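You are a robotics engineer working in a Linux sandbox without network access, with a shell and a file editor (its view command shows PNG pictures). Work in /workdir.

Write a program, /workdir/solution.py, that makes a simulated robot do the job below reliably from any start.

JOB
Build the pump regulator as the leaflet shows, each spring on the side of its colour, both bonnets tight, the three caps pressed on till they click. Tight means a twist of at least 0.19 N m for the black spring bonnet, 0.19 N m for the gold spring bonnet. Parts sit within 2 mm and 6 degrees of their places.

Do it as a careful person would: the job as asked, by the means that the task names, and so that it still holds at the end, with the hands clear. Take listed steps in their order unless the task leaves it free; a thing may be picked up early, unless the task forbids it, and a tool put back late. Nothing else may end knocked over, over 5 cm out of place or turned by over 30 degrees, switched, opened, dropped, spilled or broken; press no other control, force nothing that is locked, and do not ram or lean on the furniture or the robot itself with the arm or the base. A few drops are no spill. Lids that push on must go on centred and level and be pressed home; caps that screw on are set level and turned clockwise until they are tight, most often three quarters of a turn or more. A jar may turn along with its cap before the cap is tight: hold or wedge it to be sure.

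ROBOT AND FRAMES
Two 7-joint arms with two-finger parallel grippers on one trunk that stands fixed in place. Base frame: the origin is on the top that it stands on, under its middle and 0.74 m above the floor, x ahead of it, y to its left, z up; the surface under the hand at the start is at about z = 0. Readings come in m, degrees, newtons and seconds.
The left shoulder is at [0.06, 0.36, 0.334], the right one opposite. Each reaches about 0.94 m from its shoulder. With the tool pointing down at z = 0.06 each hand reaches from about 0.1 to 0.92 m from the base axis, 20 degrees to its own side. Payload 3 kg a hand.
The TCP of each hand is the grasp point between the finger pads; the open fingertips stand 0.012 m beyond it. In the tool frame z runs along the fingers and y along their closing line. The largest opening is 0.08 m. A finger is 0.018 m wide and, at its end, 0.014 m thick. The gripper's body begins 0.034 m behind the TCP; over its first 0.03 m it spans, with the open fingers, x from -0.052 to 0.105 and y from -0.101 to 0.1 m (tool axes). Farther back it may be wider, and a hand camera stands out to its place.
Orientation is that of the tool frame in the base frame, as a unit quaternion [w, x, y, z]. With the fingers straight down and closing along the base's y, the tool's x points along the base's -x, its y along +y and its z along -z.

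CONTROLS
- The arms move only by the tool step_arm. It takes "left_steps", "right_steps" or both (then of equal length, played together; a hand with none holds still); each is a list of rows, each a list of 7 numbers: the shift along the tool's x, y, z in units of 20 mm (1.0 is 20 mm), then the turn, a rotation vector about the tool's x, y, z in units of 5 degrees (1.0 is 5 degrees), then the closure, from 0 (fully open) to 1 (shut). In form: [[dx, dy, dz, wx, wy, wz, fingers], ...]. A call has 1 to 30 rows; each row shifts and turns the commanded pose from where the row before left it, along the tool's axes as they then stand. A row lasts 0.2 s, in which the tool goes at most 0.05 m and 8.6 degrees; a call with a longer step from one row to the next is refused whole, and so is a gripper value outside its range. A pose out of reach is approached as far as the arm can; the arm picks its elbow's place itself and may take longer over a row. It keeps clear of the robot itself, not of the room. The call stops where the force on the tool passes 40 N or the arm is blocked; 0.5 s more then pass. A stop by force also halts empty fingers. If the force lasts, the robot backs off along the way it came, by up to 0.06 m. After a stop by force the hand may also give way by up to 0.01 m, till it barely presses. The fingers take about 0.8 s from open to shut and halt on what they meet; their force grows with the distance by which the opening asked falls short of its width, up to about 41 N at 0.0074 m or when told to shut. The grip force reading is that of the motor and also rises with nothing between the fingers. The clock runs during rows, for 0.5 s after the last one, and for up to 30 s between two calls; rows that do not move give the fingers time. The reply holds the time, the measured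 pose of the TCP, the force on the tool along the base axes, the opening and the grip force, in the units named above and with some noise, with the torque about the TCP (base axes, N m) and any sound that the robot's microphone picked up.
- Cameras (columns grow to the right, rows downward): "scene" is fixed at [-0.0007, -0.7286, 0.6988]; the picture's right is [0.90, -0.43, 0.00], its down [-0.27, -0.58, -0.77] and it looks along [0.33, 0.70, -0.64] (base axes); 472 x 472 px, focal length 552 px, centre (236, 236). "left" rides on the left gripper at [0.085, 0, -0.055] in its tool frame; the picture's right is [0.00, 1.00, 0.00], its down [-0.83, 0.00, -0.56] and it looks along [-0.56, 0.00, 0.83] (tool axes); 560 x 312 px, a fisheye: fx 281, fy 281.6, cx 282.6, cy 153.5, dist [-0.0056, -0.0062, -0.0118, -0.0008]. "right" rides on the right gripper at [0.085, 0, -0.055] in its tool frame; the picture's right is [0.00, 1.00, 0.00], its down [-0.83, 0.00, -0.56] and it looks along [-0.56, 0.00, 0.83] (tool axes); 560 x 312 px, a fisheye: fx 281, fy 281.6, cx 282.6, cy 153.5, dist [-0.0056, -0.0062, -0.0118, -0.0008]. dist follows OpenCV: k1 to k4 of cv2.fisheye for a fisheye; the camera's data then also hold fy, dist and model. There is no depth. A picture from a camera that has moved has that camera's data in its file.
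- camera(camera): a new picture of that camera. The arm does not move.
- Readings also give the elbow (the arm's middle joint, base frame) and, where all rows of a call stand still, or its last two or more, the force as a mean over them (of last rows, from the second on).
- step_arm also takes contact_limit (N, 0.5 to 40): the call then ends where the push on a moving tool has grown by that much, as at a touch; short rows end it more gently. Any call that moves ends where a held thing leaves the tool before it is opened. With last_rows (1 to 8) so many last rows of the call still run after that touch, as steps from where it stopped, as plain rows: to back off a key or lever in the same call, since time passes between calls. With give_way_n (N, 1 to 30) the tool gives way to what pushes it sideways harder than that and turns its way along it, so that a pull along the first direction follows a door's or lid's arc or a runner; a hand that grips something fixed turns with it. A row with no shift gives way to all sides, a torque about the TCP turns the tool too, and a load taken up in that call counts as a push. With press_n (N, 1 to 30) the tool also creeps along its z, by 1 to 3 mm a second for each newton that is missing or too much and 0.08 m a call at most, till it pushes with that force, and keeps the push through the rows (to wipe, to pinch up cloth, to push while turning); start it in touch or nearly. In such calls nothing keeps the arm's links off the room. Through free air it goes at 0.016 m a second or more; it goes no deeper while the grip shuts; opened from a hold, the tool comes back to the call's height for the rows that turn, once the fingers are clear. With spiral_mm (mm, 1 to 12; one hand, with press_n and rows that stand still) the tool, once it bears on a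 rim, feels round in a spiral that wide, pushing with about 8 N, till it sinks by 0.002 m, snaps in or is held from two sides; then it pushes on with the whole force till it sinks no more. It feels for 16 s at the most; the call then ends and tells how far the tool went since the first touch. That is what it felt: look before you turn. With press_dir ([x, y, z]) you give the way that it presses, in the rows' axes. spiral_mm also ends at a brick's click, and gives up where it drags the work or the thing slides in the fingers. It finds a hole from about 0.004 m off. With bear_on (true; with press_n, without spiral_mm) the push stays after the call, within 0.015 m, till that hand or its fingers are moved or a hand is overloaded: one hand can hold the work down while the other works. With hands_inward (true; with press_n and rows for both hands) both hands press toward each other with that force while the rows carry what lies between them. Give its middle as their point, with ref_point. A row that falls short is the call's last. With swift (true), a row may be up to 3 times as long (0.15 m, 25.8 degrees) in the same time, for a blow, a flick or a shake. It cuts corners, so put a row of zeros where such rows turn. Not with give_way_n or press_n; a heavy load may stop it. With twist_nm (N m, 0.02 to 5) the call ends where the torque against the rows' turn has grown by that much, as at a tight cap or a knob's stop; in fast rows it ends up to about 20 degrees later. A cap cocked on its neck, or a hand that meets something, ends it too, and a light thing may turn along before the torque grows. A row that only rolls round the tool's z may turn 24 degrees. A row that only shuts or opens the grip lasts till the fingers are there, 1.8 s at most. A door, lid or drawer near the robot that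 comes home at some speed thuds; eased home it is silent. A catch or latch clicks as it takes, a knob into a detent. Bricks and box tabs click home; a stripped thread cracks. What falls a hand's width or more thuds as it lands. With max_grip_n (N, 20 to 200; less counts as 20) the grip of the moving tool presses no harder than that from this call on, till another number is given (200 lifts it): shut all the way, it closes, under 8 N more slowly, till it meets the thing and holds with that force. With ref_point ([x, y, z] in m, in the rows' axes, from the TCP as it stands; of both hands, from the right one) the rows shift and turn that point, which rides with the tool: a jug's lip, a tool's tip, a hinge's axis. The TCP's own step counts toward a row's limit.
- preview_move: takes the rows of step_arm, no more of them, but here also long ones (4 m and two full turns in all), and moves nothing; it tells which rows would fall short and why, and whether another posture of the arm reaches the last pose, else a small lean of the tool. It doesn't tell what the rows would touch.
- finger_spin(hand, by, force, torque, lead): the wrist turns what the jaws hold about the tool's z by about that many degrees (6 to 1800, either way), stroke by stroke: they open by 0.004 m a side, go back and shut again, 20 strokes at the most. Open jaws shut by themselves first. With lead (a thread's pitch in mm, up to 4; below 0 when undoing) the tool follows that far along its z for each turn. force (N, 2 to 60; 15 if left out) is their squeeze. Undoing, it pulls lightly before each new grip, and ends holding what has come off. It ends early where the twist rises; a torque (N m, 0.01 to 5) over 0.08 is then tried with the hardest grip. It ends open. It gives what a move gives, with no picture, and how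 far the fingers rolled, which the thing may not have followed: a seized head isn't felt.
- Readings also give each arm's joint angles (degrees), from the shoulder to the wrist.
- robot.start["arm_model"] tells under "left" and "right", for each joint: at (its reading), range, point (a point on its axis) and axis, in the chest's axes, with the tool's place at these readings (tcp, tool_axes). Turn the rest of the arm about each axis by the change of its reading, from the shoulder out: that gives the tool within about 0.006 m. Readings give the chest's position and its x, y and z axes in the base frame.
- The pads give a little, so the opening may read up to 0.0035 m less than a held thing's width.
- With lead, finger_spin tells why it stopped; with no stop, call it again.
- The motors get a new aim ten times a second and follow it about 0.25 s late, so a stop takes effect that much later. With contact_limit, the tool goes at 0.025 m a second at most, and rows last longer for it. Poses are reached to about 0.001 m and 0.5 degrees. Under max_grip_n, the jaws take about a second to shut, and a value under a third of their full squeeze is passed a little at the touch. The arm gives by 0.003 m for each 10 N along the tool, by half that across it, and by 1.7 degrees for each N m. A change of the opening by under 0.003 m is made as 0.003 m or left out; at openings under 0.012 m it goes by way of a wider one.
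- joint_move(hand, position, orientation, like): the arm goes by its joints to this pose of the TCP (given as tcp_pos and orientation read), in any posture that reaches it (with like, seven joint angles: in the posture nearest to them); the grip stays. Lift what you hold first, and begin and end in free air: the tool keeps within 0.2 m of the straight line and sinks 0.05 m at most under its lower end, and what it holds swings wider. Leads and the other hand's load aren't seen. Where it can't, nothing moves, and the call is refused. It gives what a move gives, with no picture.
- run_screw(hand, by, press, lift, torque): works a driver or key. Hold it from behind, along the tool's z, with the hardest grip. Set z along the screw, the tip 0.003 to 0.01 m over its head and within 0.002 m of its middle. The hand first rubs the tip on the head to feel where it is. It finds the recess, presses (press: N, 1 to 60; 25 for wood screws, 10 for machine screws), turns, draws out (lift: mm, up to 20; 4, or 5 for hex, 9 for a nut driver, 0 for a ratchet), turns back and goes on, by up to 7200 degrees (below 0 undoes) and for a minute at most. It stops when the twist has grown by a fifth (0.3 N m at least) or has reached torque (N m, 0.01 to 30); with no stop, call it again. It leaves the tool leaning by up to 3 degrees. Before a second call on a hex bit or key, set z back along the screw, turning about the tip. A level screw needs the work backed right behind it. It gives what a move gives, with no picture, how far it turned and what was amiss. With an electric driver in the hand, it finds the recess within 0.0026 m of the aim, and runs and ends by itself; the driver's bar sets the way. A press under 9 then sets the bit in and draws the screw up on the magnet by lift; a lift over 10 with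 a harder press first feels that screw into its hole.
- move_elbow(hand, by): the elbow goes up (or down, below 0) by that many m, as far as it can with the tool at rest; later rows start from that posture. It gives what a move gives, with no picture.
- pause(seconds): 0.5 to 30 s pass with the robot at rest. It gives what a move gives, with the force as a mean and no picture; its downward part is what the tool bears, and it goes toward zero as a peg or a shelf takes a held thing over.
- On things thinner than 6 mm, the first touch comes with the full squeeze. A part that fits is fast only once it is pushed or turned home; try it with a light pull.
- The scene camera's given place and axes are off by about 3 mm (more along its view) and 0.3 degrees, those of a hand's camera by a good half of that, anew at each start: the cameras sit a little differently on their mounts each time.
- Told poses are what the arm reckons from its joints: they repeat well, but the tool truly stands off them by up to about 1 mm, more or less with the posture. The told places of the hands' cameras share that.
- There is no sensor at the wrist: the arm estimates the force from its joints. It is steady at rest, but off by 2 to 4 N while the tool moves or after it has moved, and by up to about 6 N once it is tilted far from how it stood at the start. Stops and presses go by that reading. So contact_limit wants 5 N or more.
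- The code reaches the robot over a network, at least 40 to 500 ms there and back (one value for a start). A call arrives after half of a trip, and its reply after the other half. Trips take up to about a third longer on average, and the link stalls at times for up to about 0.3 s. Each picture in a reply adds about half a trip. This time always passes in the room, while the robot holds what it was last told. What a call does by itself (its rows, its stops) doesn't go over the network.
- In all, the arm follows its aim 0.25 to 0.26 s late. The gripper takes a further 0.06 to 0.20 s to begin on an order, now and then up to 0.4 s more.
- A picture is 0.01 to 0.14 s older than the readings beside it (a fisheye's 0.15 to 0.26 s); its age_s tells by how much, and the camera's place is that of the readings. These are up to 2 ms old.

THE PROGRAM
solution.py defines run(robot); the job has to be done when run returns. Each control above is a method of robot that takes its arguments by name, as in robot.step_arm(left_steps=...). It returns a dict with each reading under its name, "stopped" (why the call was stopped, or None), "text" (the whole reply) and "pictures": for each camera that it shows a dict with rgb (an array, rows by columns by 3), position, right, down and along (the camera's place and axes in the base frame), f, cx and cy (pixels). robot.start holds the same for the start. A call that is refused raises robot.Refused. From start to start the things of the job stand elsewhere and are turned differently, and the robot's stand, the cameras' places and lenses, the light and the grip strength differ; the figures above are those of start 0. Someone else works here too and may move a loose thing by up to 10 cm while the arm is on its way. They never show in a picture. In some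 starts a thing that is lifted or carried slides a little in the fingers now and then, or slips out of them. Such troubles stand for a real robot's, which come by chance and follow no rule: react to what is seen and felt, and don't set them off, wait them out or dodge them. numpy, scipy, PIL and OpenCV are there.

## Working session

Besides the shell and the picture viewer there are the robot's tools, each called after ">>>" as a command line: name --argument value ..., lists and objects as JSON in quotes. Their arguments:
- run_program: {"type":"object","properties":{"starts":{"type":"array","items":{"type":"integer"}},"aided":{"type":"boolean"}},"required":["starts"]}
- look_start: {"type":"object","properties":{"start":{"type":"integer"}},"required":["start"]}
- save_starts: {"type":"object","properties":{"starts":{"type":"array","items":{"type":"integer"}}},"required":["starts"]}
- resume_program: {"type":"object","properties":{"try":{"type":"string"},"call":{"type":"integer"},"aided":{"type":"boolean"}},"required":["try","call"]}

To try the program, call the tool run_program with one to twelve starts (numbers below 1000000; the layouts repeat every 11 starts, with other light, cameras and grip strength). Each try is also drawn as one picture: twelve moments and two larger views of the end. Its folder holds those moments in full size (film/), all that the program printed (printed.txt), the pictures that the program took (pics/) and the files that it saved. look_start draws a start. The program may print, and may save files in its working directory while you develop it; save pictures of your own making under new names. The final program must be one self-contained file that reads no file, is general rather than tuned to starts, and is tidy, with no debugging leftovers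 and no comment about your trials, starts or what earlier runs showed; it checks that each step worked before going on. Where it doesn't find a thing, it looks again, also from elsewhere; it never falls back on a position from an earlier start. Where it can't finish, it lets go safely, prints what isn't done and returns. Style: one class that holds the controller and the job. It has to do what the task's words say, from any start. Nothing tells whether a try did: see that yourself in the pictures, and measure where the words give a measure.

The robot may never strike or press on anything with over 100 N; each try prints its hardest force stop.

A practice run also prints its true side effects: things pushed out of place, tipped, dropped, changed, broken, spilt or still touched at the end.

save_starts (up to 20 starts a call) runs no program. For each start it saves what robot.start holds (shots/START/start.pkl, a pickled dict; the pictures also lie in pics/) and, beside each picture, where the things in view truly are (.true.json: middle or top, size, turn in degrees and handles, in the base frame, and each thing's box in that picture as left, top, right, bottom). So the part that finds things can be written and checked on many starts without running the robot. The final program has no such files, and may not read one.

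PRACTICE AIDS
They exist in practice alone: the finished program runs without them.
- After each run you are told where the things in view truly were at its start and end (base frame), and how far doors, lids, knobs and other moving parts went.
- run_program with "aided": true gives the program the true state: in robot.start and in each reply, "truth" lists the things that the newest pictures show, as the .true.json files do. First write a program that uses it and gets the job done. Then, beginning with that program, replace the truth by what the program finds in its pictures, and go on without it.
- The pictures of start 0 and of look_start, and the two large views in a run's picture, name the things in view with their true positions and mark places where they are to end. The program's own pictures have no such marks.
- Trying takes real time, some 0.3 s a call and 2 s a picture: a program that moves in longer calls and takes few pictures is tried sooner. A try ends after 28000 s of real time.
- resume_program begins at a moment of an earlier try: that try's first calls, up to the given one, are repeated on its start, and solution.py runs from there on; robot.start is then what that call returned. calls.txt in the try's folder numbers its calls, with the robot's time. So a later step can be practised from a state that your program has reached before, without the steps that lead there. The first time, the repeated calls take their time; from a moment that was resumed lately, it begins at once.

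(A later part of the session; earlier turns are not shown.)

>>> run_program --starts '[116,117,118,119,120,121,122,123,124,125,126]' --aided true

```text
start 116: the program ran to its end; ended at 1447 s after 698 calls; force stops 0; side effects: none; picture: runs/050_start116/film.png
truly, at the start (base frame, m): pressure spool middle [0.245, -0.032, 0.033], turned -94.0 degrees; spring seat middle [0.245, 0.04, 0.008], turned 128.0 degrees; red regulator spring middle [0.473, -0.225, 0.018], turned -39.0 degrees; spring guide middle [0.296, -0.159, 0.011], turned -157.0 degrees; flow spool middle [0.222, 0.106, 0.027], turned -44.0 degrees; spring seat middle [0.186, -0.046, 0.008], turned -168.0 degrees; green regulator spring middle [0.426, 0.322, 0.018], turned 107.0 degrees; spring guide middle [0.291, 0.502, 0.011], turned -124.0 degrees; damping jet middle [0.241, 0.15, 0.009], turned 180.0 degrees; black spring bonnet middle [0.338, -0.091, 0.017], turned 161.0 degrees; red tamper cap middle [0.408, 0.48, 0.009], turned -161.0 degrees; gold spring bonnet middle [0.4, 0.098, 0.019], turned 67.0 degrees; regulator leaflet middle [0.571, 0.184, 0.133], turned -91.0 degrees; right spool carrier middle [0.23, 0.37, 0.009], turned -90.0 degrees; left spool carrier middle [0.241, -0.081, 0.009], turned -94.0 degrees
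truly, at the end (base frame, m): black spring bonnet middle [0.32, 0.178, 0.109], turned 48.0 degrees; red tamper cap middle [0.32, 0.178, 0.148], turned -56.0 degrees; gold spring bonnet middle [0.32, 0.082, 0.109], turned 14.0 degrees; green tamper cap middle [0.32, 0.082, 0.148], turned 35.0 degrees; valve coil middle [0.363, -0.835, 0.022], turned -90.0 degrees; valve coil middle [0.363, -0.76, 0.022], turned -90.0 degrees; valve coil middle [0.363, -0.91, 0.022], turned -90.0 degrees

start 117: the program ran to its end; ended at 1322 s after 672 calls; force stops 0; side effects: none; picture: runs/050_start117/film.png
truly, at the start (base frame, m): pressure spool middle [0.209, -0.016, 0.033], turned -86.0 degrees; spring seat middle [0.419, 0.396, 0.008], turned -8.0 degrees; red regulator spring middle [0.428, 0.022, 0.018], turned 9.0 degrees; spring guide middle [0.312, -0.173, 0.011], turned 123.0 degrees; flow spool middle [0.383, 0.267, 0.027], turned 20.0 degrees; spring seat middle [0.242, 0.085, 0.008], turned -138.0 degrees; green regulator spring middle [0.261, 0.174, 0.018], turned 70.0 degrees; spring guide middle [0.183, 0.05, 0.011], turned -18.0 degrees; damping jet middle [0.315, 0.008, 0.009], turned 29.0 degrees; black spring bonnet middle [0.133, -0.067, 0.017], turned 66.0 degrees; red tamper cap middle [0.401, 0.345, 0.009], turned 13.0 degrees; gold spring bonnet middle [0.087, 0.155, 0.019], turned 158.0 degrees; green tamper cap middle [0.411, 0.154, 0.009], turned 113.0 degrees; regulator leaflet middle [0.574, 0.056, 0.133], turned -88.0 degrees
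truly, at the end (base frame, m): black spring bonnet middle [0.32, 0.178, 0.109], turned 33.0 degrees; red tamper cap middle [0.32, 0.178, 0.148], turned -118.0 degrees; gold spring bonnet middle [0.32, 0.082, 0.109], turned 71.0 degrees; green tamper cap middle [0.32, 0.082, 0.148], turned -47.0 degrees; jet cap middle [0.32, 0.13, 0.071], turned 56.0 degrees; valve coil middle [0.363, -0.835, 0.022], turned -90.0 degrees; valve coil middle [0.363, -0.76, 0.022], turned -90.0 degrees; valve coil middle [0.363, -0.91, 0.022], turned -90.0 degrees

start 118: the program ran to its end; ended at 1445 s after 657 calls; force stops 0; side effects: none; picture: runs/050_start118/film.png
truly, at the start (base frame, m): pressure spool middle [0.225, -0.211, 0.033], turned -83.0 degrees; spring seat middle [0.376, 0.257, 0.008], turned 117.0 degrees; red regulator spring middle [0.345, -0.161, 0.018], turned 70.0 degrees; spring guide middle [0.357, -0.355, 0.011], turned 172.0 degrees; flow spool middle [0.316, 0.276, 0.027], turned -5.0 degrees; spring seat middle [0.399, 0.053, 0.008], turned 66.0 degrees; green regulator spring middle [0.335, 0.159, 0.018], turned 35.0 degrees; spring guide middle [0.168, 0.147, 0.011], turned 124.0 degrees; damping jet middle [0.209, 0.107, 0.009], turned -105.0 degrees; black spring bonnet middle [0.399, 0.134, 0.017], turned -104.0 degrees; red tamper cap middle [0.229, 0.147, 0.009], turned -116.0 degrees; gold spring bonnet middle [0.237, 0.007, 0.019], turned -105.0 degrees; green tamper cap middle [0.376, -0.245, 0.009], turned -94.0 degrees; jet cap middle [0.171, -0.02, 0.012], turned 14.0 degrees; regulator leaflet middle [0.567, 0.135, 0.133], turned -94.0 degrees; left spool carrier middle [0.231, -0.261, 0.009], turned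 -83.0 degrees
truly, at the end (base frame, m): black spring bonnet middle [0.32, 0.078, 0.109], turned 134.0 degrees; red tamper cap middle [0.32, 0.078, 0.148], turned -116.0 degrees; gold spring bonnet middle [0.32, -0.018, 0.109], turned -170.0 degrees; green tamper cap middle [0.32, -0.018, 0.148], turned -94.0 degrees; jet cap middle [0.32, 0.03, 0.071], turned -145.0 degrees; valve coil middle [0.364, -0.86, 0.022], turned -90.0 degrees; valve coil middle [0.364, -0.935, 0.022], turned -90.0 degrees

start 119: the program ran to its end; ended at 1143 s after 577 calls; force stops 0; side effects: none; picture: runs/050_start119/film.png
truly, at the start (base frame, m): pressure spool middle [0.173, -0.227, 0.033], turned -76.0 degrees; spring seat middle [0.114, 0.199, 0.008], turned -68.0 degrees; red regulator spring middle [0.159, -0.062, 0.018], turned -148.0 degrees; spring guide middle [0.13, -0.151, 0.011], turned 72.0 degrees; flow spool middle [0.379, 0.071, 0.027], turned 73.0 degrees; spring seat middle [0.277, -0.261, 0.008], turned 24.0 degrees; green regulator spring middle [0.252, 0.025, 0.018], turned 27.0 degrees; spring guide middle [0.309, 0.058, 0.011], turned -119.0 degrees; damping jet middle [0.379, -0.05, 0.009], turned -115.0 degrees; black spring bonnet middle [0.452, -0.343, 0.017], turned 59.0 degrees; red tamper cap middle [0.161, 0.177, 0.009], turned 148.0 degrees; gold spring bonnet middle [0.424, 0.233, 0.019], turned 97.0 degrees; green tamper cap middle [0.113, -0.081, 0.009], turned 158.0 degrees; jet cap middle [0.421, 0.029, 0.012], turned -164.0 degrees; regulator leaflet middle [0.574, -0.039, 0.133], turned -88.0 degrees; left spool carrier middle [0.185, -0.275, 0.009], turned -76.0 degrees
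truly, at the end (base frame, m): black spring bonnet middle [0.32, -0.022, 0.109], turned 23.0 degrees; red tamper cap middle [0.32, -0.022, 0.148], turned 8.0 degrees; gold spring bonnet middle [0.32, -0.118, 0.109], turned 152.0 degrees; green tamper cap middle [0.32, -0.118, 0.148], turned -1.0 degrees; jet cap middle [0.32, -0.07, 0.071], turned -153.0 degrees; valve coil middle [0.364, -0.96, 0.022], turned -90.0 degrees

start 120: the program ran to its end; ended at 1125 s after 613 calls; force stops 0; side effects: none; picture: runs/050_start120/film.png
truly, at the start (base frame, m): pressure spool middle [0.249, 0.015, 0.033], turned -104.0 degrees; spring seat middle [0.121, 0.085, 0.008], turned -143.0 degrees; red regulator spring middle [0.335, -0.071, 0.018], turned -73.0 degrees; spring guide middle [0.192, 0.12, 0.011], turned -51.0 degrees; flow spool middle [0.296, 0.329, 0.027], turned 151.0 degrees; spring seat middle [0.345, -0.357, 0.008], turned 9.0 degrees; green regulator spring middle [0.279, 0.476, 0.018], turned -141.0 degrees; spring guide middle [0.38, 0.091, 0.011], turned 5.0 degrees; damping jet middle [0.15, 0.236, 0.009], turned -158.0 degrees; black spring bonnet middle [0.39, -0.034, 0.017], turned -83.0 degrees; red tamper cap middle [0.11, 0.207, 0.009], turned -79.0 degrees; gold spring bonnet middle [0.358, 0.425, 0.019], turned 152.0 degrees; green tamper cap middle [0.375, -0.163, 0.009], turned 2.0 degrees; jet cap middle [0.394, 0.222, 0.012], turned -16.0 degrees; regulator leaflet middle [0.577, 0.132, 0.133], turned -91.0 degrees; right spool carrier middle [0.23, 0.32, 0.009], turned -90.0 degrees
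truly, at the end (base frame, m): black spring bonnet middle [0.32, 0.128, 0.109], turned -37.0 degrees; red tamper cap middle [0.32, 0.128, 0.148], turned -169.0 degrees; gold spring bonnet middle [0.32, 0.032, 0.109], turned 153.0 degrees; green tamper cap middle [0.32, 0.032, 0.148], turned 1.0 degrees; jet cap middle [0.32, 0.08, 0.071], turned -15.0 degrees; valve coil middle [0.364, -0.81, 0.022], turned -90.0 degrees; valve coil middle [0.364, -0.885, 0.022], turned -90.0 degrees; valve coil middle [0.364, -0.96, 0.022], turned -90.0 degrees

start 121: the program ran to its end; ended at 1304 s after 629 calls; force stops 1, the hardest at 40 N; side effects: none; picture: runs/050_start121/film.png
truly, at the start (base frame, m): pressure spool middle [0.358, -0.251, 0.033], turned -116.0 degrees; spring seat middle [0.068, -0.114, 0.008], turned -164.0 degrees; red regulator spring middle [0.407, -0.116, 0.018], turned -119.0 degrees; spring guide middle [0.38, -0.009, 0.011], turned 116.0 degrees; flow spool middle [0.124, 0.191, 0.027], turned -9.0 degrees; spring seat middle [0.384, -0.433, 0.008], turned -42.0 degrees; green regulator spring middle [0.345, 0.261, 0.018], turned -58.0 degrees; spring guide middle [0.511, 0.268, 0.011], turned -91.0 degrees; damping jet middle [0.087, -0.01, 0.009], turned 144.0 degrees; black spring bonnet middle [0.281, -0.265, 0.018], turned -162.0 degrees; red tamper cap middle [0.283, 0.082, 0.009], turned 28.0 degrees; gold spring bonnet middle [0.208, 0.021, 0.019], turned 168.0 degrees; green tamper cap middle [0.257, -0.073, 0.009], turned -119.0 degrees; jet cap middle [0.304, 0.132, 0.012], turned 30.0 degrees; regulator leaflet middle [0.578, -0.131, 0.133], turned -92.0 degrees; left spool carrier middle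 [0.336, -0.295, 0.009], turned -116.0 degrees
truly, at the end (base frame, m): black spring bonnet middle [0.32, -0.022, 0.109], turned 26.0 degrees; red tamper cap middle [0.32, -0.022, 0.148], turned -123.0 degrees; gold spring bonnet middle [0.32, -0.118, 0.109], turned -1.0 degrees; green tamper cap middle [0.32, -0.118, 0.148], turned 60.0 degrees; jet cap middle [0.32, -0.07, 0.071], turned 11.0 degrees; valve coil middle [0.364, -0.96, 0.022], turned -90.0 degrees

start 122: the program ran to its end; ended at 1938 s after 980 calls; force stops 0; side effects: none; picture: runs/050_start122/film.png
truly, at the start (base frame, m): pressure spool middle [0.254, -0.275, 0.033], turned -102.0 degrees; spring seat middle [0.089, 0.244, 0.008], turned 95.0 degrees; red regulator spring middle [0.09, -0.102, 0.018], turned -136.0 degrees; spring guide middle [0.137, -0.095, 0.011], turned -70.0 degrees; flow spool middle [0.385, -0.065, 0.027], turned 112.0 degrees; spring seat middle [0.371, -0.368, 0.008], turned 28.0 degrees; green regulator spring middle [0.311, 0.34, 0.018], turned -76.0 degrees; spring guide middle [0.249, -0.165, 0.011], turned -31.0 degrees; damping jet middle [0.222, -0.125, 0.009], turned -103.0 degrees; black spring bonnet middle [0.485, -0.312, 0.017], turned -33.0 degrees; red tamper cap middle [0.093, 0.165, 0.009], turned 47.0 degrees; gold spring bonnet middle [0.245, -0.017, 0.019], turned 78.0 degrees; green tamper cap middle [0.102, -0.209, 0.009], turned 111.0 degrees; jet cap middle [0.165, 0.067, 0.012], turned -22.0 degrees; regulator leaflet middle [0.534, -0.001, 0.133], turned -92.0 degrees; left spool carrier middle [0.243, -0.324, 0.009], turned -102.0 degrees
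truly, at the end (base frame, m): black spring bonnet middle [0.32, -0.022, 0.109], turned 40.0 degrees; red tamper cap middle [0.32, -0.022, 0.148], turned -54.0 degrees; gold spring bonnet middle [0.32, -0.118, 0.109], turned -43.0 degrees; green tamper cap middle [0.32, -0.118, 0.148], turned -88.0 degrees; jet cap middle [0.32, -0.07, 0.071], turned -11.0 degrees; valve coil middle [0.364, -0.96, 0.022], turned -90.0 degrees

start 123: the program ran to its end; ended at 1300 s after 638 calls; force stops 0; side effects: none; picture: runs/050_start123/film.png
truly, at the start (base frame, m): pressure spool middle [0.23, -0.06, 0.033], turned -90.0 degrees; spring seat middle [0.088, 0.141, 0.008], turned 130.0 degrees; red regulator spring middle [0.285, -0.187, 0.018], turned -39.0 degrees; spring guide middle [0.424, -0.199, 0.011], turned 77.0 degrees; flow spool middle [0.084, 0.208, 0.027], turned -162.0 degrees; spring seat middle [0.205, 0.194, 0.008], turned -112.0 degrees; green regulator spring middle [0.198, 0.535, 0.018], turned 116.0 degrees; spring guide middle [0.382, 0.195, 0.011], turned 126.0 degrees; damping jet middle [0.263, 0.042, 0.009], turned 145.0 degrees; black spring bonnet middle [0.328, -0.052, 0.017], turned -137.0 degrees; red tamper cap middle [0.023, 0.205, 0.009], turned 101.0 degrees; gold spring bonnet middle [0.411, 0.423, 0.019], turned -17.0 degrees; green tamper cap middle [0.256, 0.193, 0.009], turned 107.0 degrees; jet cap middle [0.133, 0.244, 0.012], turned -94.0 degrees; regulator leaflet middle [0.564, 0.136, 0.133], turned -92.0 degrees; right spool carrier middle [0.23, 0.37, 0.009], turned -90.0 degrees
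truly, at the end (base frame, m): spring seat middle [0.32, 0.082, 0.086], turned -109.0 degrees; green regulator spring middle [0.319, 0.081, 0.105], turned 97.0 degrees; spring guide middle [0.32, 0.082, 0.122], turned -54.0 degrees; black spring bonnet middle [0.32, 0.178, 0.109], turned 98.0 degrees; red tamper cap middle [0.32, 0.178, 0.148], turned 12.0 degrees; gold spring bonnet middle [0.32, 0.082, 0.109], turned 73.0 degrees; green tamper cap middle [0.32, 0.082, 0.148], turned -153.0 degrees; jet cap middle [0.32, 0.13, 0.071], turned 156.0 degrees; valve coil middle [0.363, -0.835, 0.022], turned -90.0 degrees; valve coil middle [0.363, -0.76, 0.022], turned -90.0 degrees; valve coil middle [0.363, -0.91, 0.022], turned -90.0 degrees

start 124: the program ran to its end; ended at 1371 s after 613 calls; force stops 0; side effects: none; picture: runs/050_start124/film.png
truly, at the start (base frame, m): pressure spool middle [0.259, -0.068, 0.033], turned -85.0 degrees; spring seat middle [0.228, 0.122, 0.008], turned -83.0 degrees; red regulator spring middle [0.41, -0.045, 0.018], turned 111.0 degrees; spring guide middle [0.323, -0.289, 0.011], turned 54.0 degrees; flow spool middle [0.296, 0.258, 0.027], turned 115.0 degrees; spring seat middle [0.202, -0.202, 0.008], turned -116.0 degrees; green regulator spring middle [0.176, 0.069, 0.018], turned -104.0 degrees; spring guide middle [0.478, 0.278, 0.011], turned 43.0 degrees; damping jet middle [0.155, 0.019, 0.009], turned -60.0 degrees; black spring bonnet middle [0.401, -0.235, 0.017], turned -135.0 degrees; red tamper cap middle [0.368, 0.312, 0.009], turned 65.0 degrees; gold spring bonnet middle [0.094, 0.179, 0.019], turned -101.0 degrees; green tamper cap middle [0.195, -0.09, 0.009], turned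 111.0 degrees; jet cap middle [0.118, 0.008, 0.012], turned 10.0 degrees; regulator leaflet middle [0.56, 0.029, 0.133], turned -91.0 degrees
truly, at the end (base frame, m): black spring bonnet middle [0.32, 0.178, 0.109], turned -123.0 degrees; red tamper cap middle [0.32, 0.178, 0.148], turned 64.0 degrees; gold spring bonnet middle [0.32, 0.082, 0.109], turned -76.0 degrees; green tamper cap middle [0.32, 0.082, 0.148], turned -36.0 degrees; jet cap middle [0.32, 0.13, 0.071], turned 142.0 degrees; valve coil middle [0.364, -0.835, 0.022], turned -90.0 degrees; valve coil middle [0.364, -0.76, 0.022], turned -90.0 degrees; valve coil middle [0.364, -0.91, 0.022], turned -90.0 degrees

start 125: the program ran to its end; ended at 2071 s after 1025 calls; force stops 11, the hardest at 58 N; side effects: none; picture: runs/050_start125/film.png
truly, at the start (base frame, m): pressure spool middle [0.203, -0.002, 0.033], turned -90.0 degrees; spring seat middle [0.303, 0.368, 0.008], turned 18.0 degrees; red regulator spring middle [0.146, 0.07, 0.018], turned 13.0 degrees; spring guide middle [0.268, 0.166, 0.011], turned 136.0 degrees; flow spool middle [0.237, 0.241, 0.027], turned -42.0 degrees; spring seat middle [0.428, -0.083, 0.008], turned -8.0 degrees; green regulator spring middle [0.192, 0.132, 0.018], turned 108.0 degrees; spring guide middle [0.363, 0.429, 0.011], turned 151.0 degrees; damping jet middle [0.227, -0.154, 0.009], turned 170.0 degrees; black spring bonnet middle [0.34, -0.022, 0.017], turned -7.0 degrees; red tamper cap middle [0.307, 0.252, 0.009], turned -89.0 degrees; gold spring bonnet middle [0.158, 0.222, 0.019], turned 137.0 degrees; green tamper cap middle [0.212, 0.082, 0.009], turned -112.0 degrees; jet cap middle [0.139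, -0.071, 0.012], turned 41.0 degrees; regulator leaflet middle [0.567, 0.161, 0.133], turned -90.0 degrees; right spool carrier middle [0.23, 0.37, 0.009], turned -90.0 degrees
truly, at the end (base frame, m): spring seat middle [0.32, 0.178, 0.086], turned 39.0 degrees; red regulator spring middle [0.319, 0.178, 0.105], turned 124.0 degrees; spring guide middle [0.693, -0.497, 0.002], turned -41.0 degrees; spring seat middle [0.32, 0.082, 0.086], turned -22.0 degrees; green regulator spring middle [0.319, 0.083, 0.105], turned -33.0 degrees; spring guide middle [0.319, 0.178, 0.122], turned -10.0 degrees; damping jet middle [0.227, -0.154, 0.009], turned 170.0 degrees; black spring bonnet middle [0.34, -0.022, 0.017], turned -7.0 degrees; red tamper cap middle [0.307, 0.252, 0.009], turned -89.0 degrees; gold spring bonnet middle [0.158, 0.222, 0.019], turned 137.0 degrees; green tamper cap middle [0.212, 0.082, 0.009], turned -112.0 degrees; jet cap middle [0.32, 0.13, 0.071], turned -123.0 degrees; valve coil middle [0.364, -0.835, 0.022], turned -90.0 degrees; valve coil middle [0.364, -0.76, 0.022], turned -90.0 degrees; valve coil middle [0.364, -0.91, 0.022], turned -90.0 degrees
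Not done (the spring guide is not to be found): spring guide, black spring bonnet, gold spring bonnet, red tamper cap, green tamper cap

start 126: the program ran to its end; ended at 1450 s after 779 calls; force stops 0; side effects: none; picture: runs/050_start126/film.png
truly, at the start (base frame, m): pressure spool middle [0.098, -0.094, 0.033], turned -92.0 degrees; spring seat middle [0.212, 0.038, 0.008], turned 122.0 degrees; red regulator spring middle [0.208, 0.094, 0.018], turned -122.0 degrees; spring guide middle [0.246, -0.24, 0.011], turned -9.0 degrees; flow spool middle [0.434, 0.412, 0.027], turned -11.0 degrees; spring seat middle [0.02, -0.116, 0.008], turned -58.0 degrees; green regulator spring middle [0.052, 0.199, 0.018], turned 143.0 degrees; spring guide middle [0.129, 0.032, 0.011], turned 46.0 degrees; damping jet middle [0.068, 0.116, 0.009], turned 5.0 degrees; black spring bonnet middle [0.446, -0.382, 0.017], turned 49.0 degrees; red tamper cap middle [0.377, 0.358, 0.009], turned -30.0 degrees; gold spring bonnet middle [0.363, 0.21, 0.019], turned -112.0 degrees; green tamper cap middle [0.319, -0.093, 0.009], turned -54.0 degrees; jet cap middle [0.389, 0.004, 0.012], turned -16.0 degrees; regulator leaflet middle [0.568, 0.018, 0.133], turned -89.0 degrees
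truly, at the end (base frame, m): black spring bonnet middle [0.32, 0.078, 0.109], turned -147.0 degrees; red tamper cap middle [0.32, 0.078, 0.148], turned -100.0 degrees; gold spring bonnet middle [0.32, -0.018, 0.109], turned -167.0 degrees; green tamper cap middle [0.32, -0.018, 0.148], turned -145.0 degrees; jet cap middle [0.32, 0.03, 0.071], turned -6.0 degrees; valve coil middle [0.363, -0.86, 0.022], turned -90.0 degrees; valve coil middle [0.363, -0.935, 0.022], turned -90.0 degrees
```

```bash
cd /workdir && python3 dev/sum.py 050; echo; head -150 runs/050_start125/log.txt | cut -c1-220
```

```text
## 050_start116 L6 end 1447.1 cal [0.76, 0.73] press ['16', '23', '16'] spin [1496, 1715] pecks {'red regulator spring 1': 3, 'spring guide 1': 3}
   low {'sits seat': 0.47, 'sits guide': 0.38, 'sits bonnet': 0.47}
    gold spring bonnet -1 : set-0.6, lies a little otherwise, set0.7
    red tamper cap 1 : set0.1, CLINGS
## 050_start117 L7 end 1322.2 cal [0.77, 0.76] press ['16', '16', '16'] spin [1399, 1391] pecks {}
   low {'sits guide': 0.41}
    spring seat -1 : the grasp missed, LR
    black spring bonnet 1 : TRAVEL miss 0.0684 left hand out of reach, approached as far as the arm can [, the hand did not get there, set0.4
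    gold spring bonnet -1 : lies a little otherwise, set0.5
## 050_start118 L8 end 1445.1 cal [0.76, 0.78] press ['16', '23', '23'] spin [1396, 1403] pecks {}
   low {'sits guide': 0.38}
    spring guide 1 : the grasp missed, LR
    black spring bonnet 1 : set2.1, lies a little otherwise
    gold spring bonnet -1 : set0.1, lies a little otherwise, set-0.1
## 050_start119 L9 end 1142.9 cal [0.74, 0.76] press ['23', '23', '16'] spin [1396, 1395] pecks {}
   low {'sits guide': 0.42}
## 050_start120 L10 end 1125.4 cal [0.75, 0.75] press ['16', '16', '23'] spin [1395, 1673] pecks {}
   low {'sits guide': 0.39}
    black spring bonnet 1 : set-0.7, set-0.4
    red tamper cap 1 : slid -1.7
    green tamper cap -1 : CLINGS
## 050_start121 L0 end 1303.7 cal [0.75, 0.76] press ['16', '16', '23'] spin [1396, 1395] pecks {}
   low {'sits guide': 0.37, 'sits bonnet': 0.47}
    damping jet 0 : lies a little otherwise, set-0.4
    gold spring bonnet -1 : set-0.2, set0.1, FORCE peck 40
## 050_start122 L1 end 1937.4 cal [0.76, 0.76] press ['16', '23', '16'] spin [1462, 1395] pecks {}
   low {'confirm': 0.14, 'sits guide': 0.42, 'shows guide': 0.49}
    flow spool -1 : LOST, has slipped out, LR, TRAVEL miss 0.0004 stopped in row 16 (left hand): the held thing left the too, LOST, has slipped out, LR, SURVEY, set-0.1, LOST, has slipped out, LR, LOST, has slipped out, LR, is not as it seemed, LR, set0.4, lies a little otherwise, set-1.2
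    gold spring bonnet -1 : set4.7, is not as it seemed, LR, set0.0
    green tamper cap -1 : the arm falls short, set0.1
## 050_start123 L2 end 1299.7 cal [0.72, 0.76] press ['16', '16', '16'] spin [1408, 1391] pecks {}
   low {'sits spool': 0.48, 'sits guide': 0.44, 'shows guide': 0.46}
## 050_start124 L3 end 1370.5 cal [0.74, 0.77] press ['16', '23', '16'] spin [1504, 1391] pecks {}
   low {'sits guide': 0.48, 'sits bonnet': 0.43}
    gold spring bonnet -1 : set-0.2, set0.5
## 050_start125 L4 end 2070.5 cal [0.64, 0.75] press ['16'] spin [] pecks {'damping jet 0': 13, 'jet cap 0': 4, 'green regulator spring -1': 2}
   low {'confirm': 0.38, 'sits spool': 0.45, 'sits guide': 0.4}
    damping jet 0 : SURVEY, lies a little otherwise, FORCE spiral 40, FORCE spiral 40, did not go in, set-0.6, slid -2.2, FORCE spiral 58, did not go in, set-3.1, slid -2.3, FORCE spiral 40, did not go in, set-2.8, lies a little otherwise, FORCE spiral 40, did not go in, set-0.7, slid -4.2, FORCE spiral 40
    jet cap 0 : lies a little otherwise, FORCE spiral 40, FORCE peck 54, did not go in, set-1.3, slid -2.0
    pressure spool 1 : SURVEY, LOST, has slipped out, LR
    spring guide 1 : set1.2, slid -2.1
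    spring guide -1 : LOST, has slipped out, LR, SURVEY, SURVEY, SURVEY
    PRINTED: Not done (the spring guide is not to be found): spring guide, black spring bonnet, gold spring bonnet, red tamper cap, green tamper cap
## 050_start126 L5 end 1449.4 cal [0.78, 0.76] press ['23', '16', '16'] spin [1396, 1397] pecks {}
   low {'confirm': 0.48, 'sits guide': 0.31}
    spring seat -1 : something has been moved, LR, SURVEY, lies a little otherwise, set-0.3

swing left [-78.1, -13.8, -1.0, 126.7, -0.4, 67.2, -34.0] None 4.8
swing right [-78.6, -13.8, -0.4, 126.7, 0.0, 67.2, -34.2] None 12.5
swing left [-11.7, -29.6, -0.2, 143.8, 0.0, 65.7, -11.7] None 15.6
travel left [0.39 0.42 0.27] [-0.  0.  0.] top 0.36 miss 0.0012 None [-10.8, -34.2, 0.5, 161.2, 0.3, 53.0, -10.9]
  [pic 1 views_from t=19.8]
travel left [0.33 0.24 0.21] [70.  0.  0.] top 0.27 miss 0.0012 None [-3.8, -39.8, 33.9, 170.5, 28.7, 48.3, 73.7]
  [pic 2 views_from t=26.8]
travel left [0.36 0.12 0.27] [-0.  0.  0.] top 0.27 miss 0.0004 None [10.2, -27.3, 28.9, 153.0, 15.8, 52.2, 26.4]
  [pic 3 views_from t=33.3]
travel left [0.27 0.13 0.21] [-90.   0.   0.] top 0.27 miss 0.0004 None [35.1, -32.6, 15.1, 169.4, 12.2, 42.8, -51.0]
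  [pic 4 views_from t=40.0]
travel left [0.27 0.13 0.21] [-160.    0.    0.] top 0.21 miss 0.0007 None [47.9, -31.7, -0.1, 169.6, -0.2, 42.0, -112.2]
  [pic 5 views_from t=46.2]
travel left [0.34 0.12 0.27] [-175.    0.    0.] top 0.27 miss 0.0013 None [48.0, -26.8, -7.4, 155.3, -4.5, 51.8, -131.0]
  [pic 6 views_from t=50.9]
travel left [0.4  0.42 0.27] [-175.    0.    0.] top 0.27 miss 0.001 None [22.3, -37.3, -33.0, 158.7, -23.5, 56.3, -166.6]
  [pic 7 views_from t=57.3]
travel left [0.38 0.4  0.21] [-90.   0.   0.] top 0.269 miss 0.0009 None [6.7, -30.0, -16.3, 167.3, -11.5, 42.4, -89.0]
  [pic 8 views_from t=64.1]
travel left [0.44 0.44 0.36] [-0.  0.  0.] top 0.36 miss 0.0008 None [-11.6, -29.5, -0.2, 143.9, -0.1, 65.7, -11.6]
swing left [-78.3, -13.8, -0.9, 126.7, -0.1, 67.2, -34.2] None 72.6
swing right [-12.6, -29.4, 0.5, 143.7, 0.4, 65.8, -12.1] None 76.5
travel right [ 0.39 -0.42  0.27] [-0.  0.  0.] top 0.36 miss 0.0005 None [-11.5, -34.3, 1.3, 161.1, 0.8, 53.1, -11.1]
  [pic 9 views_from t=80.4]
travel right [ 0.33 -0.24  0.21] [-70.   0.   0.] top 0.27 miss 0.0011 None [-4.2, -40.3, 34.6, 170.5, 29.4, 48.3, 73.1]
  [pic 10 views_from t=87.4]
travel right [ 0.36 -0.12  0.27] [-0.  0.  0.] top 0.27 miss 0.0007 None [9.5, -27.2, 29.5, 152.8, 16.3, 52.5, 26.1]
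  [pic 11 views_from t=94.1]
travel right [ 0.27 -0.13  0.21] [90.  0.  0.] top 0.27 miss 0.0004 None [34.5, -32.5, 15.7, 169.2, 12.5, 43.1, -51.5]
  [pic 12 views_from t=100.6]
travel right [ 0.27 -0.13  0.21] [160.   0.   0.] top 0.21 miss 0.0006 None [47.3, -31.6, 0.5, 169.5, 0.2, 41.9, -112.4]
  [pic 13 views_from t=106.9]
travel right [ 0.34 -0.12  0.27] [175.   0.   0.] top 0.27 miss 0.0013 None [46.2, -27.3, -6.0, 156.0, -3.2, 51.2, -132.3]
  [pic 14 views_from t=111.9]
travel right [ 0.4  -0.42  0.27] [175.   0.   0.] top 0.27 miss 0.0011 None [22.1, -37.5, -32.9, 158.7, -23.2, 56.2, -167.0]
  [pic 15 views_from t=118.1]
travel right [ 0.38 -0.4   0.21] [90.  0.  0.] top 0.271 miss 0.0004 None [6.4, -29.7, -15.8, 167.2, -11.7, 42.4, -88.3]
  [pic 16 views_from t=124.8]
block blue (np.float64(0.568356923848438), {'centre': array([0.32 , 0.128, 0.   ]), 'yaw': 0.0})
travel right [0.3193 0.1312 0.135 ] [175.   0.   0.] top 0.21 miss 0.0024 None [48.5, 19.3, 13.5, 126.0, -7.7, 35.7, -107.6]
  [pic 17 views_from t=133.4]
travel right [0.3193 0.1312 0.135 ] [90.  0.  0.] top 0.135 miss 0.0007 None [62.5, 18.3, -0.4, 126.6, 0.0, 34.9, -27.6]
  [pic 18 views_from t=139.9]
travel right [0.3197 0.1792 0.15  ] [-0.  0.  0.] top 0.15 miss 0.0007 None [77.8, 23.4, -13.8, 116.5, 7.8, 41.1, 59.4]
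  [pic 19 views_from t=146.5]
travel right [0.3189 0.0832 0.15  ] [-0.  0.  0.] top 0.15 miss 0.0006 None [75.3, 11.3, -15.3, 134.9, 5.7, 34.2, 55.7]
  [pic 20 views_from t=151.4]
   sides [0.62, 0.55]
   sides [0.63, 0.55]
   sides [0.63, 0.55]
   sides [0.64, 0.55]
calibrated right {'centre': array([0.3202, 0.1291, 0.    ]), 'yaw': np.float64(-0.6467488189561195)} [-0.0011  0.0008  0.0007] [-0.2466  0.4848  0.3907] 0.6366797089576721
travel right [ 0.44 -0.44  0.36] [-0.  0.  0.] top 0.36 miss 0.0021 None [37.2, -40.3, -42.0, 142.3, -27.0, 71.9, 11.4]
swing right [-78.7, -13.7, -0.4, 126.6, -0.1, 67.4, -34.0] None 165.0
swing left [-11.7, -29.4, 0.0, 143.7, -0.4, 65.7, -11.5] None 168.1
travel left [0.3202 0.1291 0.135 ] [-175.    0.    0.] top 0.36 miss 0.0023 None [43.9, -9.9, -2.5, 165.7, -0.2, 23.8, -133.6]
  [pic 21 views_from t=177.0]
travel left [0.3202 0.1291 0.135 ] [-90.   0.   0.] top 0.137 miss 0.0006 None [32.8, -9.7, 9.8, 165.7, 4.2, 24.0, -51.3]
  [pic 22 views_from t=183.7]
travel left [0.3208 0.1771 0.15  ] [-0.  0.  0.] top 0.15 miss 0.0006 None [18.2, -19.0, 21.0, 170.5, 14.0, 28.0, 25.9]
  [pic 23 views_from t=190.5]
travel left [0.3197 0.0811 0.15  ] [-0.  0.  0.] top 0.15 miss 0.0005 None [18.7, -8.4, 30.1, 159.3, 9.0, 28.4, 40.8]
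  [pic 24 views_from t=195.2]
   sides [0.73, 0.62]
   sides [0.75, 0.63]
   sides [0.75, 0.63]
   sides [0.75, 0.63]
calibrated left {'centre': array([0.3198, 0.1293, 0.    ]), 'yaw': np.float64(-0.05116619394828316)} [ 0.0016 -0.0008 -0.0045] [-0.1096 -0.0229  0.0185] 0.7516518831253052
block grey (np.float64(0.705923968121311), {'centre': array([0.472, 0.158, 0.   ]), 'yaw': 0.0})
leaflet {'centre': array([0.473 , 0.1598, 0.    ]), 'yaw': np.float64(-0.2513264793065432)}
block grey (np.float64(0.7158747962084766), {'centre': array([0.232, 0.368, 0.   ]), 'yaw': -92.0})
carrier {'centre': array([0.2294, 0.369 , 0.    ]), 'yaw': np.float64(-89.84302289584018)}
block grey (np.float64(0.642333118119831), {'centre': array([ 0.2  , -0.052,  0.   ]), 'yaw': -92.0})
carrier {'centre': array([ 0.1996, -0.0562,  0.    ]), 'yaw': np.float64(-90.39283830434093)}
   holes pressure spool [0.25, 0.23, 0.19, 0.46, 0.21, 0.2]
   holes flow spool [0.29, 0.24, 0.25, 0.22, 0.22]
   blob yellow [ 0.138 -0.07   0.   ] 0.92 [('jet cap', 'upright', 2891, np.float64(0.92), np.float64(0.65), 0.77), ('jet cap', 'lying', 2822, np.float64(0.93), np.float64(0.65), 0.65), ('jet cap', 'lying', 2686, np.floa
   flip 0.77 0.59
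   blob red [0.308 0.252 0.   ] 0.95 [('red tamper cap', 'upright', 9176, np.float64(0.98), np.float64(0.64), 0.59), ('red tamper cap', 'lying', 8766, np.float64(0.93), np.float64(0.64), 0.51), ('red regulator spring', '
   hollow -7.17
   blob red [0.146 0.07  0.   ] 0.94 [('red regulator spring', 'upright', 10905, np.float64(0.94), np.float64(0.89), 0.64)]
   blob green [0.212 0.082 0.   ] 0.96 [('green tamper cap', 'upright', 8952, np.float64(0.92), np.float64(0.94), 0.83), ('green tamper cap', 'lying', 8622, np.float64(0.9), np.float64(0.94), 0.62)]
   hollow -4.45
   blob green [0.192 0.132 0.   ] 0.94 [('green regulator spring', 'upright', 10107, np.float64(0.95), np.float64(0.9), 0.77)]
   blob brass [0.148 0.234 0.   ] 0.95 [('gold spring bonnet', 'lying', 21062, np.float64(0.89), np.float64(0.56), 0.52), ('gold spring bonnet', 'lying', 19827, np.float64(0.84), np.float64(0.69), 0.46)]
   flip 0.52 0.49
   blob brass [0.304 0.366 0.   ] 0.92 [('spring seat', 'upright', 5495, np.float64(0.82), np.float64(0.64), 0.51), ('spring seat', 'lying', 4784, np.float64(0.73), np.float64(0.71), 0.38), ('spring seat', 'inverted', 46
   flip 0.51 0.38
   blob brass [ 0.426 -0.082  0.   ] 0.89 [('spring seat', 'upright', 4214, np.float64(0.68), np.float64(0.64), 0.52), ('spring seat', 'inverted', 3965, np.float64(0.63), np.float64(0.64), 0.43), ('spring seat', 'lying',
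   flip 0.52 0.38
   blob brass [ 0.226 -0.152  0.   ] 0.61 [('damping jet', 'upright', 1631, np.float64(0.59), np.float64(0.83), 0.5)]
   blob grey [ 0.328 -0.02   0.   ] 0.98 [('black spring bonnet', 'lying', 75009, np.float64(0.95), np.float64(0.94), 0.53), ('black spring bonnet', 'lying', 69782, np.float64(0.88), np.float64(0.93), 0.41)]
   flip 0.53 0.42
   blob grey [0.268 0.166 0.   ] 0.84 [('spring guide', 'upright', 5595, np.float64(0.93), np.float64(0.45), 0.52)]
   flip 0.52 0.26
   blob grey [0.364 0.43  0.   ] 0.81 [('spring guide', 'upright', 3968, np.float64(0.78), np.float64(0.89), 0.55), ('spring guide', 'lying', 3159, np.float64(0.61), np.float64(0.9), 0.34)]
   flip 0.55 0.25
   blob grey [0.236 0.242 0.   ] 0.79 [('flow spool', 'upright', 9312, np.float64(0.88), np.float64(0.58), 0.55), ('pressure spool', 'upright', 9016, np.float64(0.95), np.float64(0.63), 0.51)]
         truth pressure spool upright [ 0.2017 -0.0026  0.0325] err [-1.3 -0.6 -0.5] tilt 0 age 0
         truth jet cap upright [ 0.1365 -0.0686  0.0115] err [-2.5  2.4 -0.5] tilt 0 age 0
         truth red tamper cap upright [0.3074 0.2519 0.009 ] err [ 0.4 -0.1  0. ] tilt 0 age 0
         truth red regulator spring upright [0.1462 0.0703 0.018 ] err [0.2 0.3 0. ] tilt 0 age 0
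         truth green tamper cap upright [0.2111 0.0812 0.009 ] err [-0.9 -0.8  0. ] tilt 0 age 0
         truth green regulator spring upright [0.1915 0.1311 0.018 ] err [-0.5 -0.9  0. ] tilt 0 age 0
         truth gold spring bonnet lying [0.157  0.2221 0.0194] err [-1.   0.1  0.4] tilt 89 age 0
         truth spring seat upright [0.3025 0.3676 0.0075] err [-0.5 -0.4 -0.5] tilt 0 age 0
         truth spring seat upright [ 0.4275 -0.0854  0.0075] err [-0.5 -2.4 -0.5] tilt 0 age 0
         truth black spring bonnet lying [ 0.3398 -0.0236  0.0174] err [-0.2 -1.6  0.4] tilt 89 age 0
         truth spring guide upright [0.2682 0.1647 0.0105] err [ 0.2 -1.3 -0.5] tilt 0 age 0
         truth spring guide upright [0.363  0.4282 0.0105] err [-0.  -0.8 -0.5] tilt 0 age 0
         truth flow spool upright [0.2372 0.2402 0.0265] err [ 0.2 -0.8 -0.5] tilt 0 age 0
===== damping jet 0 195.2
travel left [0.37 0.44 0.27] [-8.  0.  0.] top 0.27 miss 0.0009 None [-5.7, -37.9, -9.3, 163.2, -6.9, 54.6, -17.2]
  [pic 25 views_from t=229.7]
travel left [0.31 0.26 0.21] [62.  0.  0.] top 0.27 miss 0.0003 None [-13.3, -53.5, 45.3, 173.8, 42.5, 57.8, 53.9]
  [pic 26 views_from t=236.9]
travel left [0.34 0.14 0.27] [-8.  0.  0.] top 0.27 miss 0.0007 None [-2.0, -37.8, 40.6, 156.4, 28.1, 57.4, 8.2]
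  [pic 27 views_from t=243.6]
travel left [0.25 0.15 0.21] [-98.   0.   0.] top 0.27 miss 0.0008 None [27.6, -41.7, 26.2, 173.4, 23.3, 47.6, -66.6]
  [pic 28 views_from t=250.3]
travel left [0.25 0.15 0.21] [-168.    0.    0.] top 0.21 miss 0.0008 None [38.6, -38.8, 11.9, 173.6, 10.6, 45.6, -127.6]
  [pic 29 views_from t=256.6]
travel left [0.32 0.14 0.27] [177.   0.   0.] top 0.27 miss 0.001 None [35.5, -33.2, 4.7, 160.3, 3.6, 52.8, -145.6]
  [pic 30 views_from t=261.3]
travel left [0.38 0.44 0.27] [177.   0.   0.] top 0.27 miss 0.0014 None [10.0, -38.7, -25.0, 161.4, -18.4, 55.8, -182.3]
  [pic 31 views_from t=267.8]
travel left [0.36 0.42 0.21] [-98.   0.   0.] top 0.271 miss 0.0006 None [-5.9, -32.8, -6.5, 170.1, -5.3, 43.0, -105.6]
  [pic 32 views_from t=274.6]
travel left [0.44 0.44 0.36] [-0.  0.  0.] top 0.36 miss 0.0016 None [-27.2, -30.8, 13.5, 143.9, 7.6, 66.1, -18.7]
swing left [-78.2, -14.0, -0.8, 126.8, -0.1, 67.1, -33.9] None 283.5
swing right [-12.6, -29.3, 0.7, 143.5, 0.3, 66.0, -11.9] None 286.7
travel right [ 0.37 -0.44  0.27] [8. 0. 0.] top 0.36 miss 0.0011 None [-11.8, -37.5, -2.9, 163.5, -2.1, 54.0, -21.0]
  [pic 33 views_from t=290.9]
travel right [ 0.31 -0.26  0.21] [-62.   0.   0.] top 0.269 miss 0.0005 None [-13.8, -53.8, 45.8, 173.8, 43.0, 58.1, 53.2]
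  [pic 34 views_from t=298.3]
travel right [ 0.34 -0.14  0.27] [8. 0. 0.] top 0.27 miss 0.0003 None [-2.6, -38.1, 41.2, 156.3, 28.5, 57.8, 7.8]
  [pic 35 views_from t=304.9]
travel right [ 0.25 -0.15  0.21] [98.  0.  0.] top 0.27 miss 0.0008 None [27.1, -41.6, 26.8, 173.3, 23.7, 47.8, -66.7]
  [pic 36 views_from t=311.5]
travel right [ 0.25 -0.15  0.21] [168.   0.   0.] top 0.21 miss 0.0008 None [35.9, -39.7, 15.7, 174.0, 13.9, 45.1, -129.7]
  [pic 37 views_from t=317.8]
travel right [ 0.32 -0.14  0.27] [-177.    0.    0.] top 0.27 miss 0.0006 None [33.3, -33.2, 7.1, 160.2, 5.4, 53.0, -146.8]
  [pic 38 views_from t=323.4]
travel right [ 0.38 -0.44  0.27] [-177.    0.    0.] top 0.27 miss 0.0022 None [7.1, -37.7, -21.8, 161.2, -16.5, 55.5, -184.1]
  [pic 39 views_from t=329.9]
travel right [ 0.36 -0.42  0.21] [98.  0.  0.] top 0.272 miss 0.0006 None [-8.5, -32.8, -3.7, 170.2, -2.8, 42.8, -107.5]
  [pic 40 views_from t=336.6]
block grey (np.float64(0.6880183884261519), {'centre': array([0.472, 0.158, 0.   ]), 'yaw': 0.0})
leaflet {'centre': array([0.4711, 0.1602, 0.    ]), 'yaw': np.float64(0.05192517705018193)}
block grey (np.float64(0.7501562208664657), {'centre': array([0.232, 0.368, 0.   ]), 'yaw': -92.0})
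```

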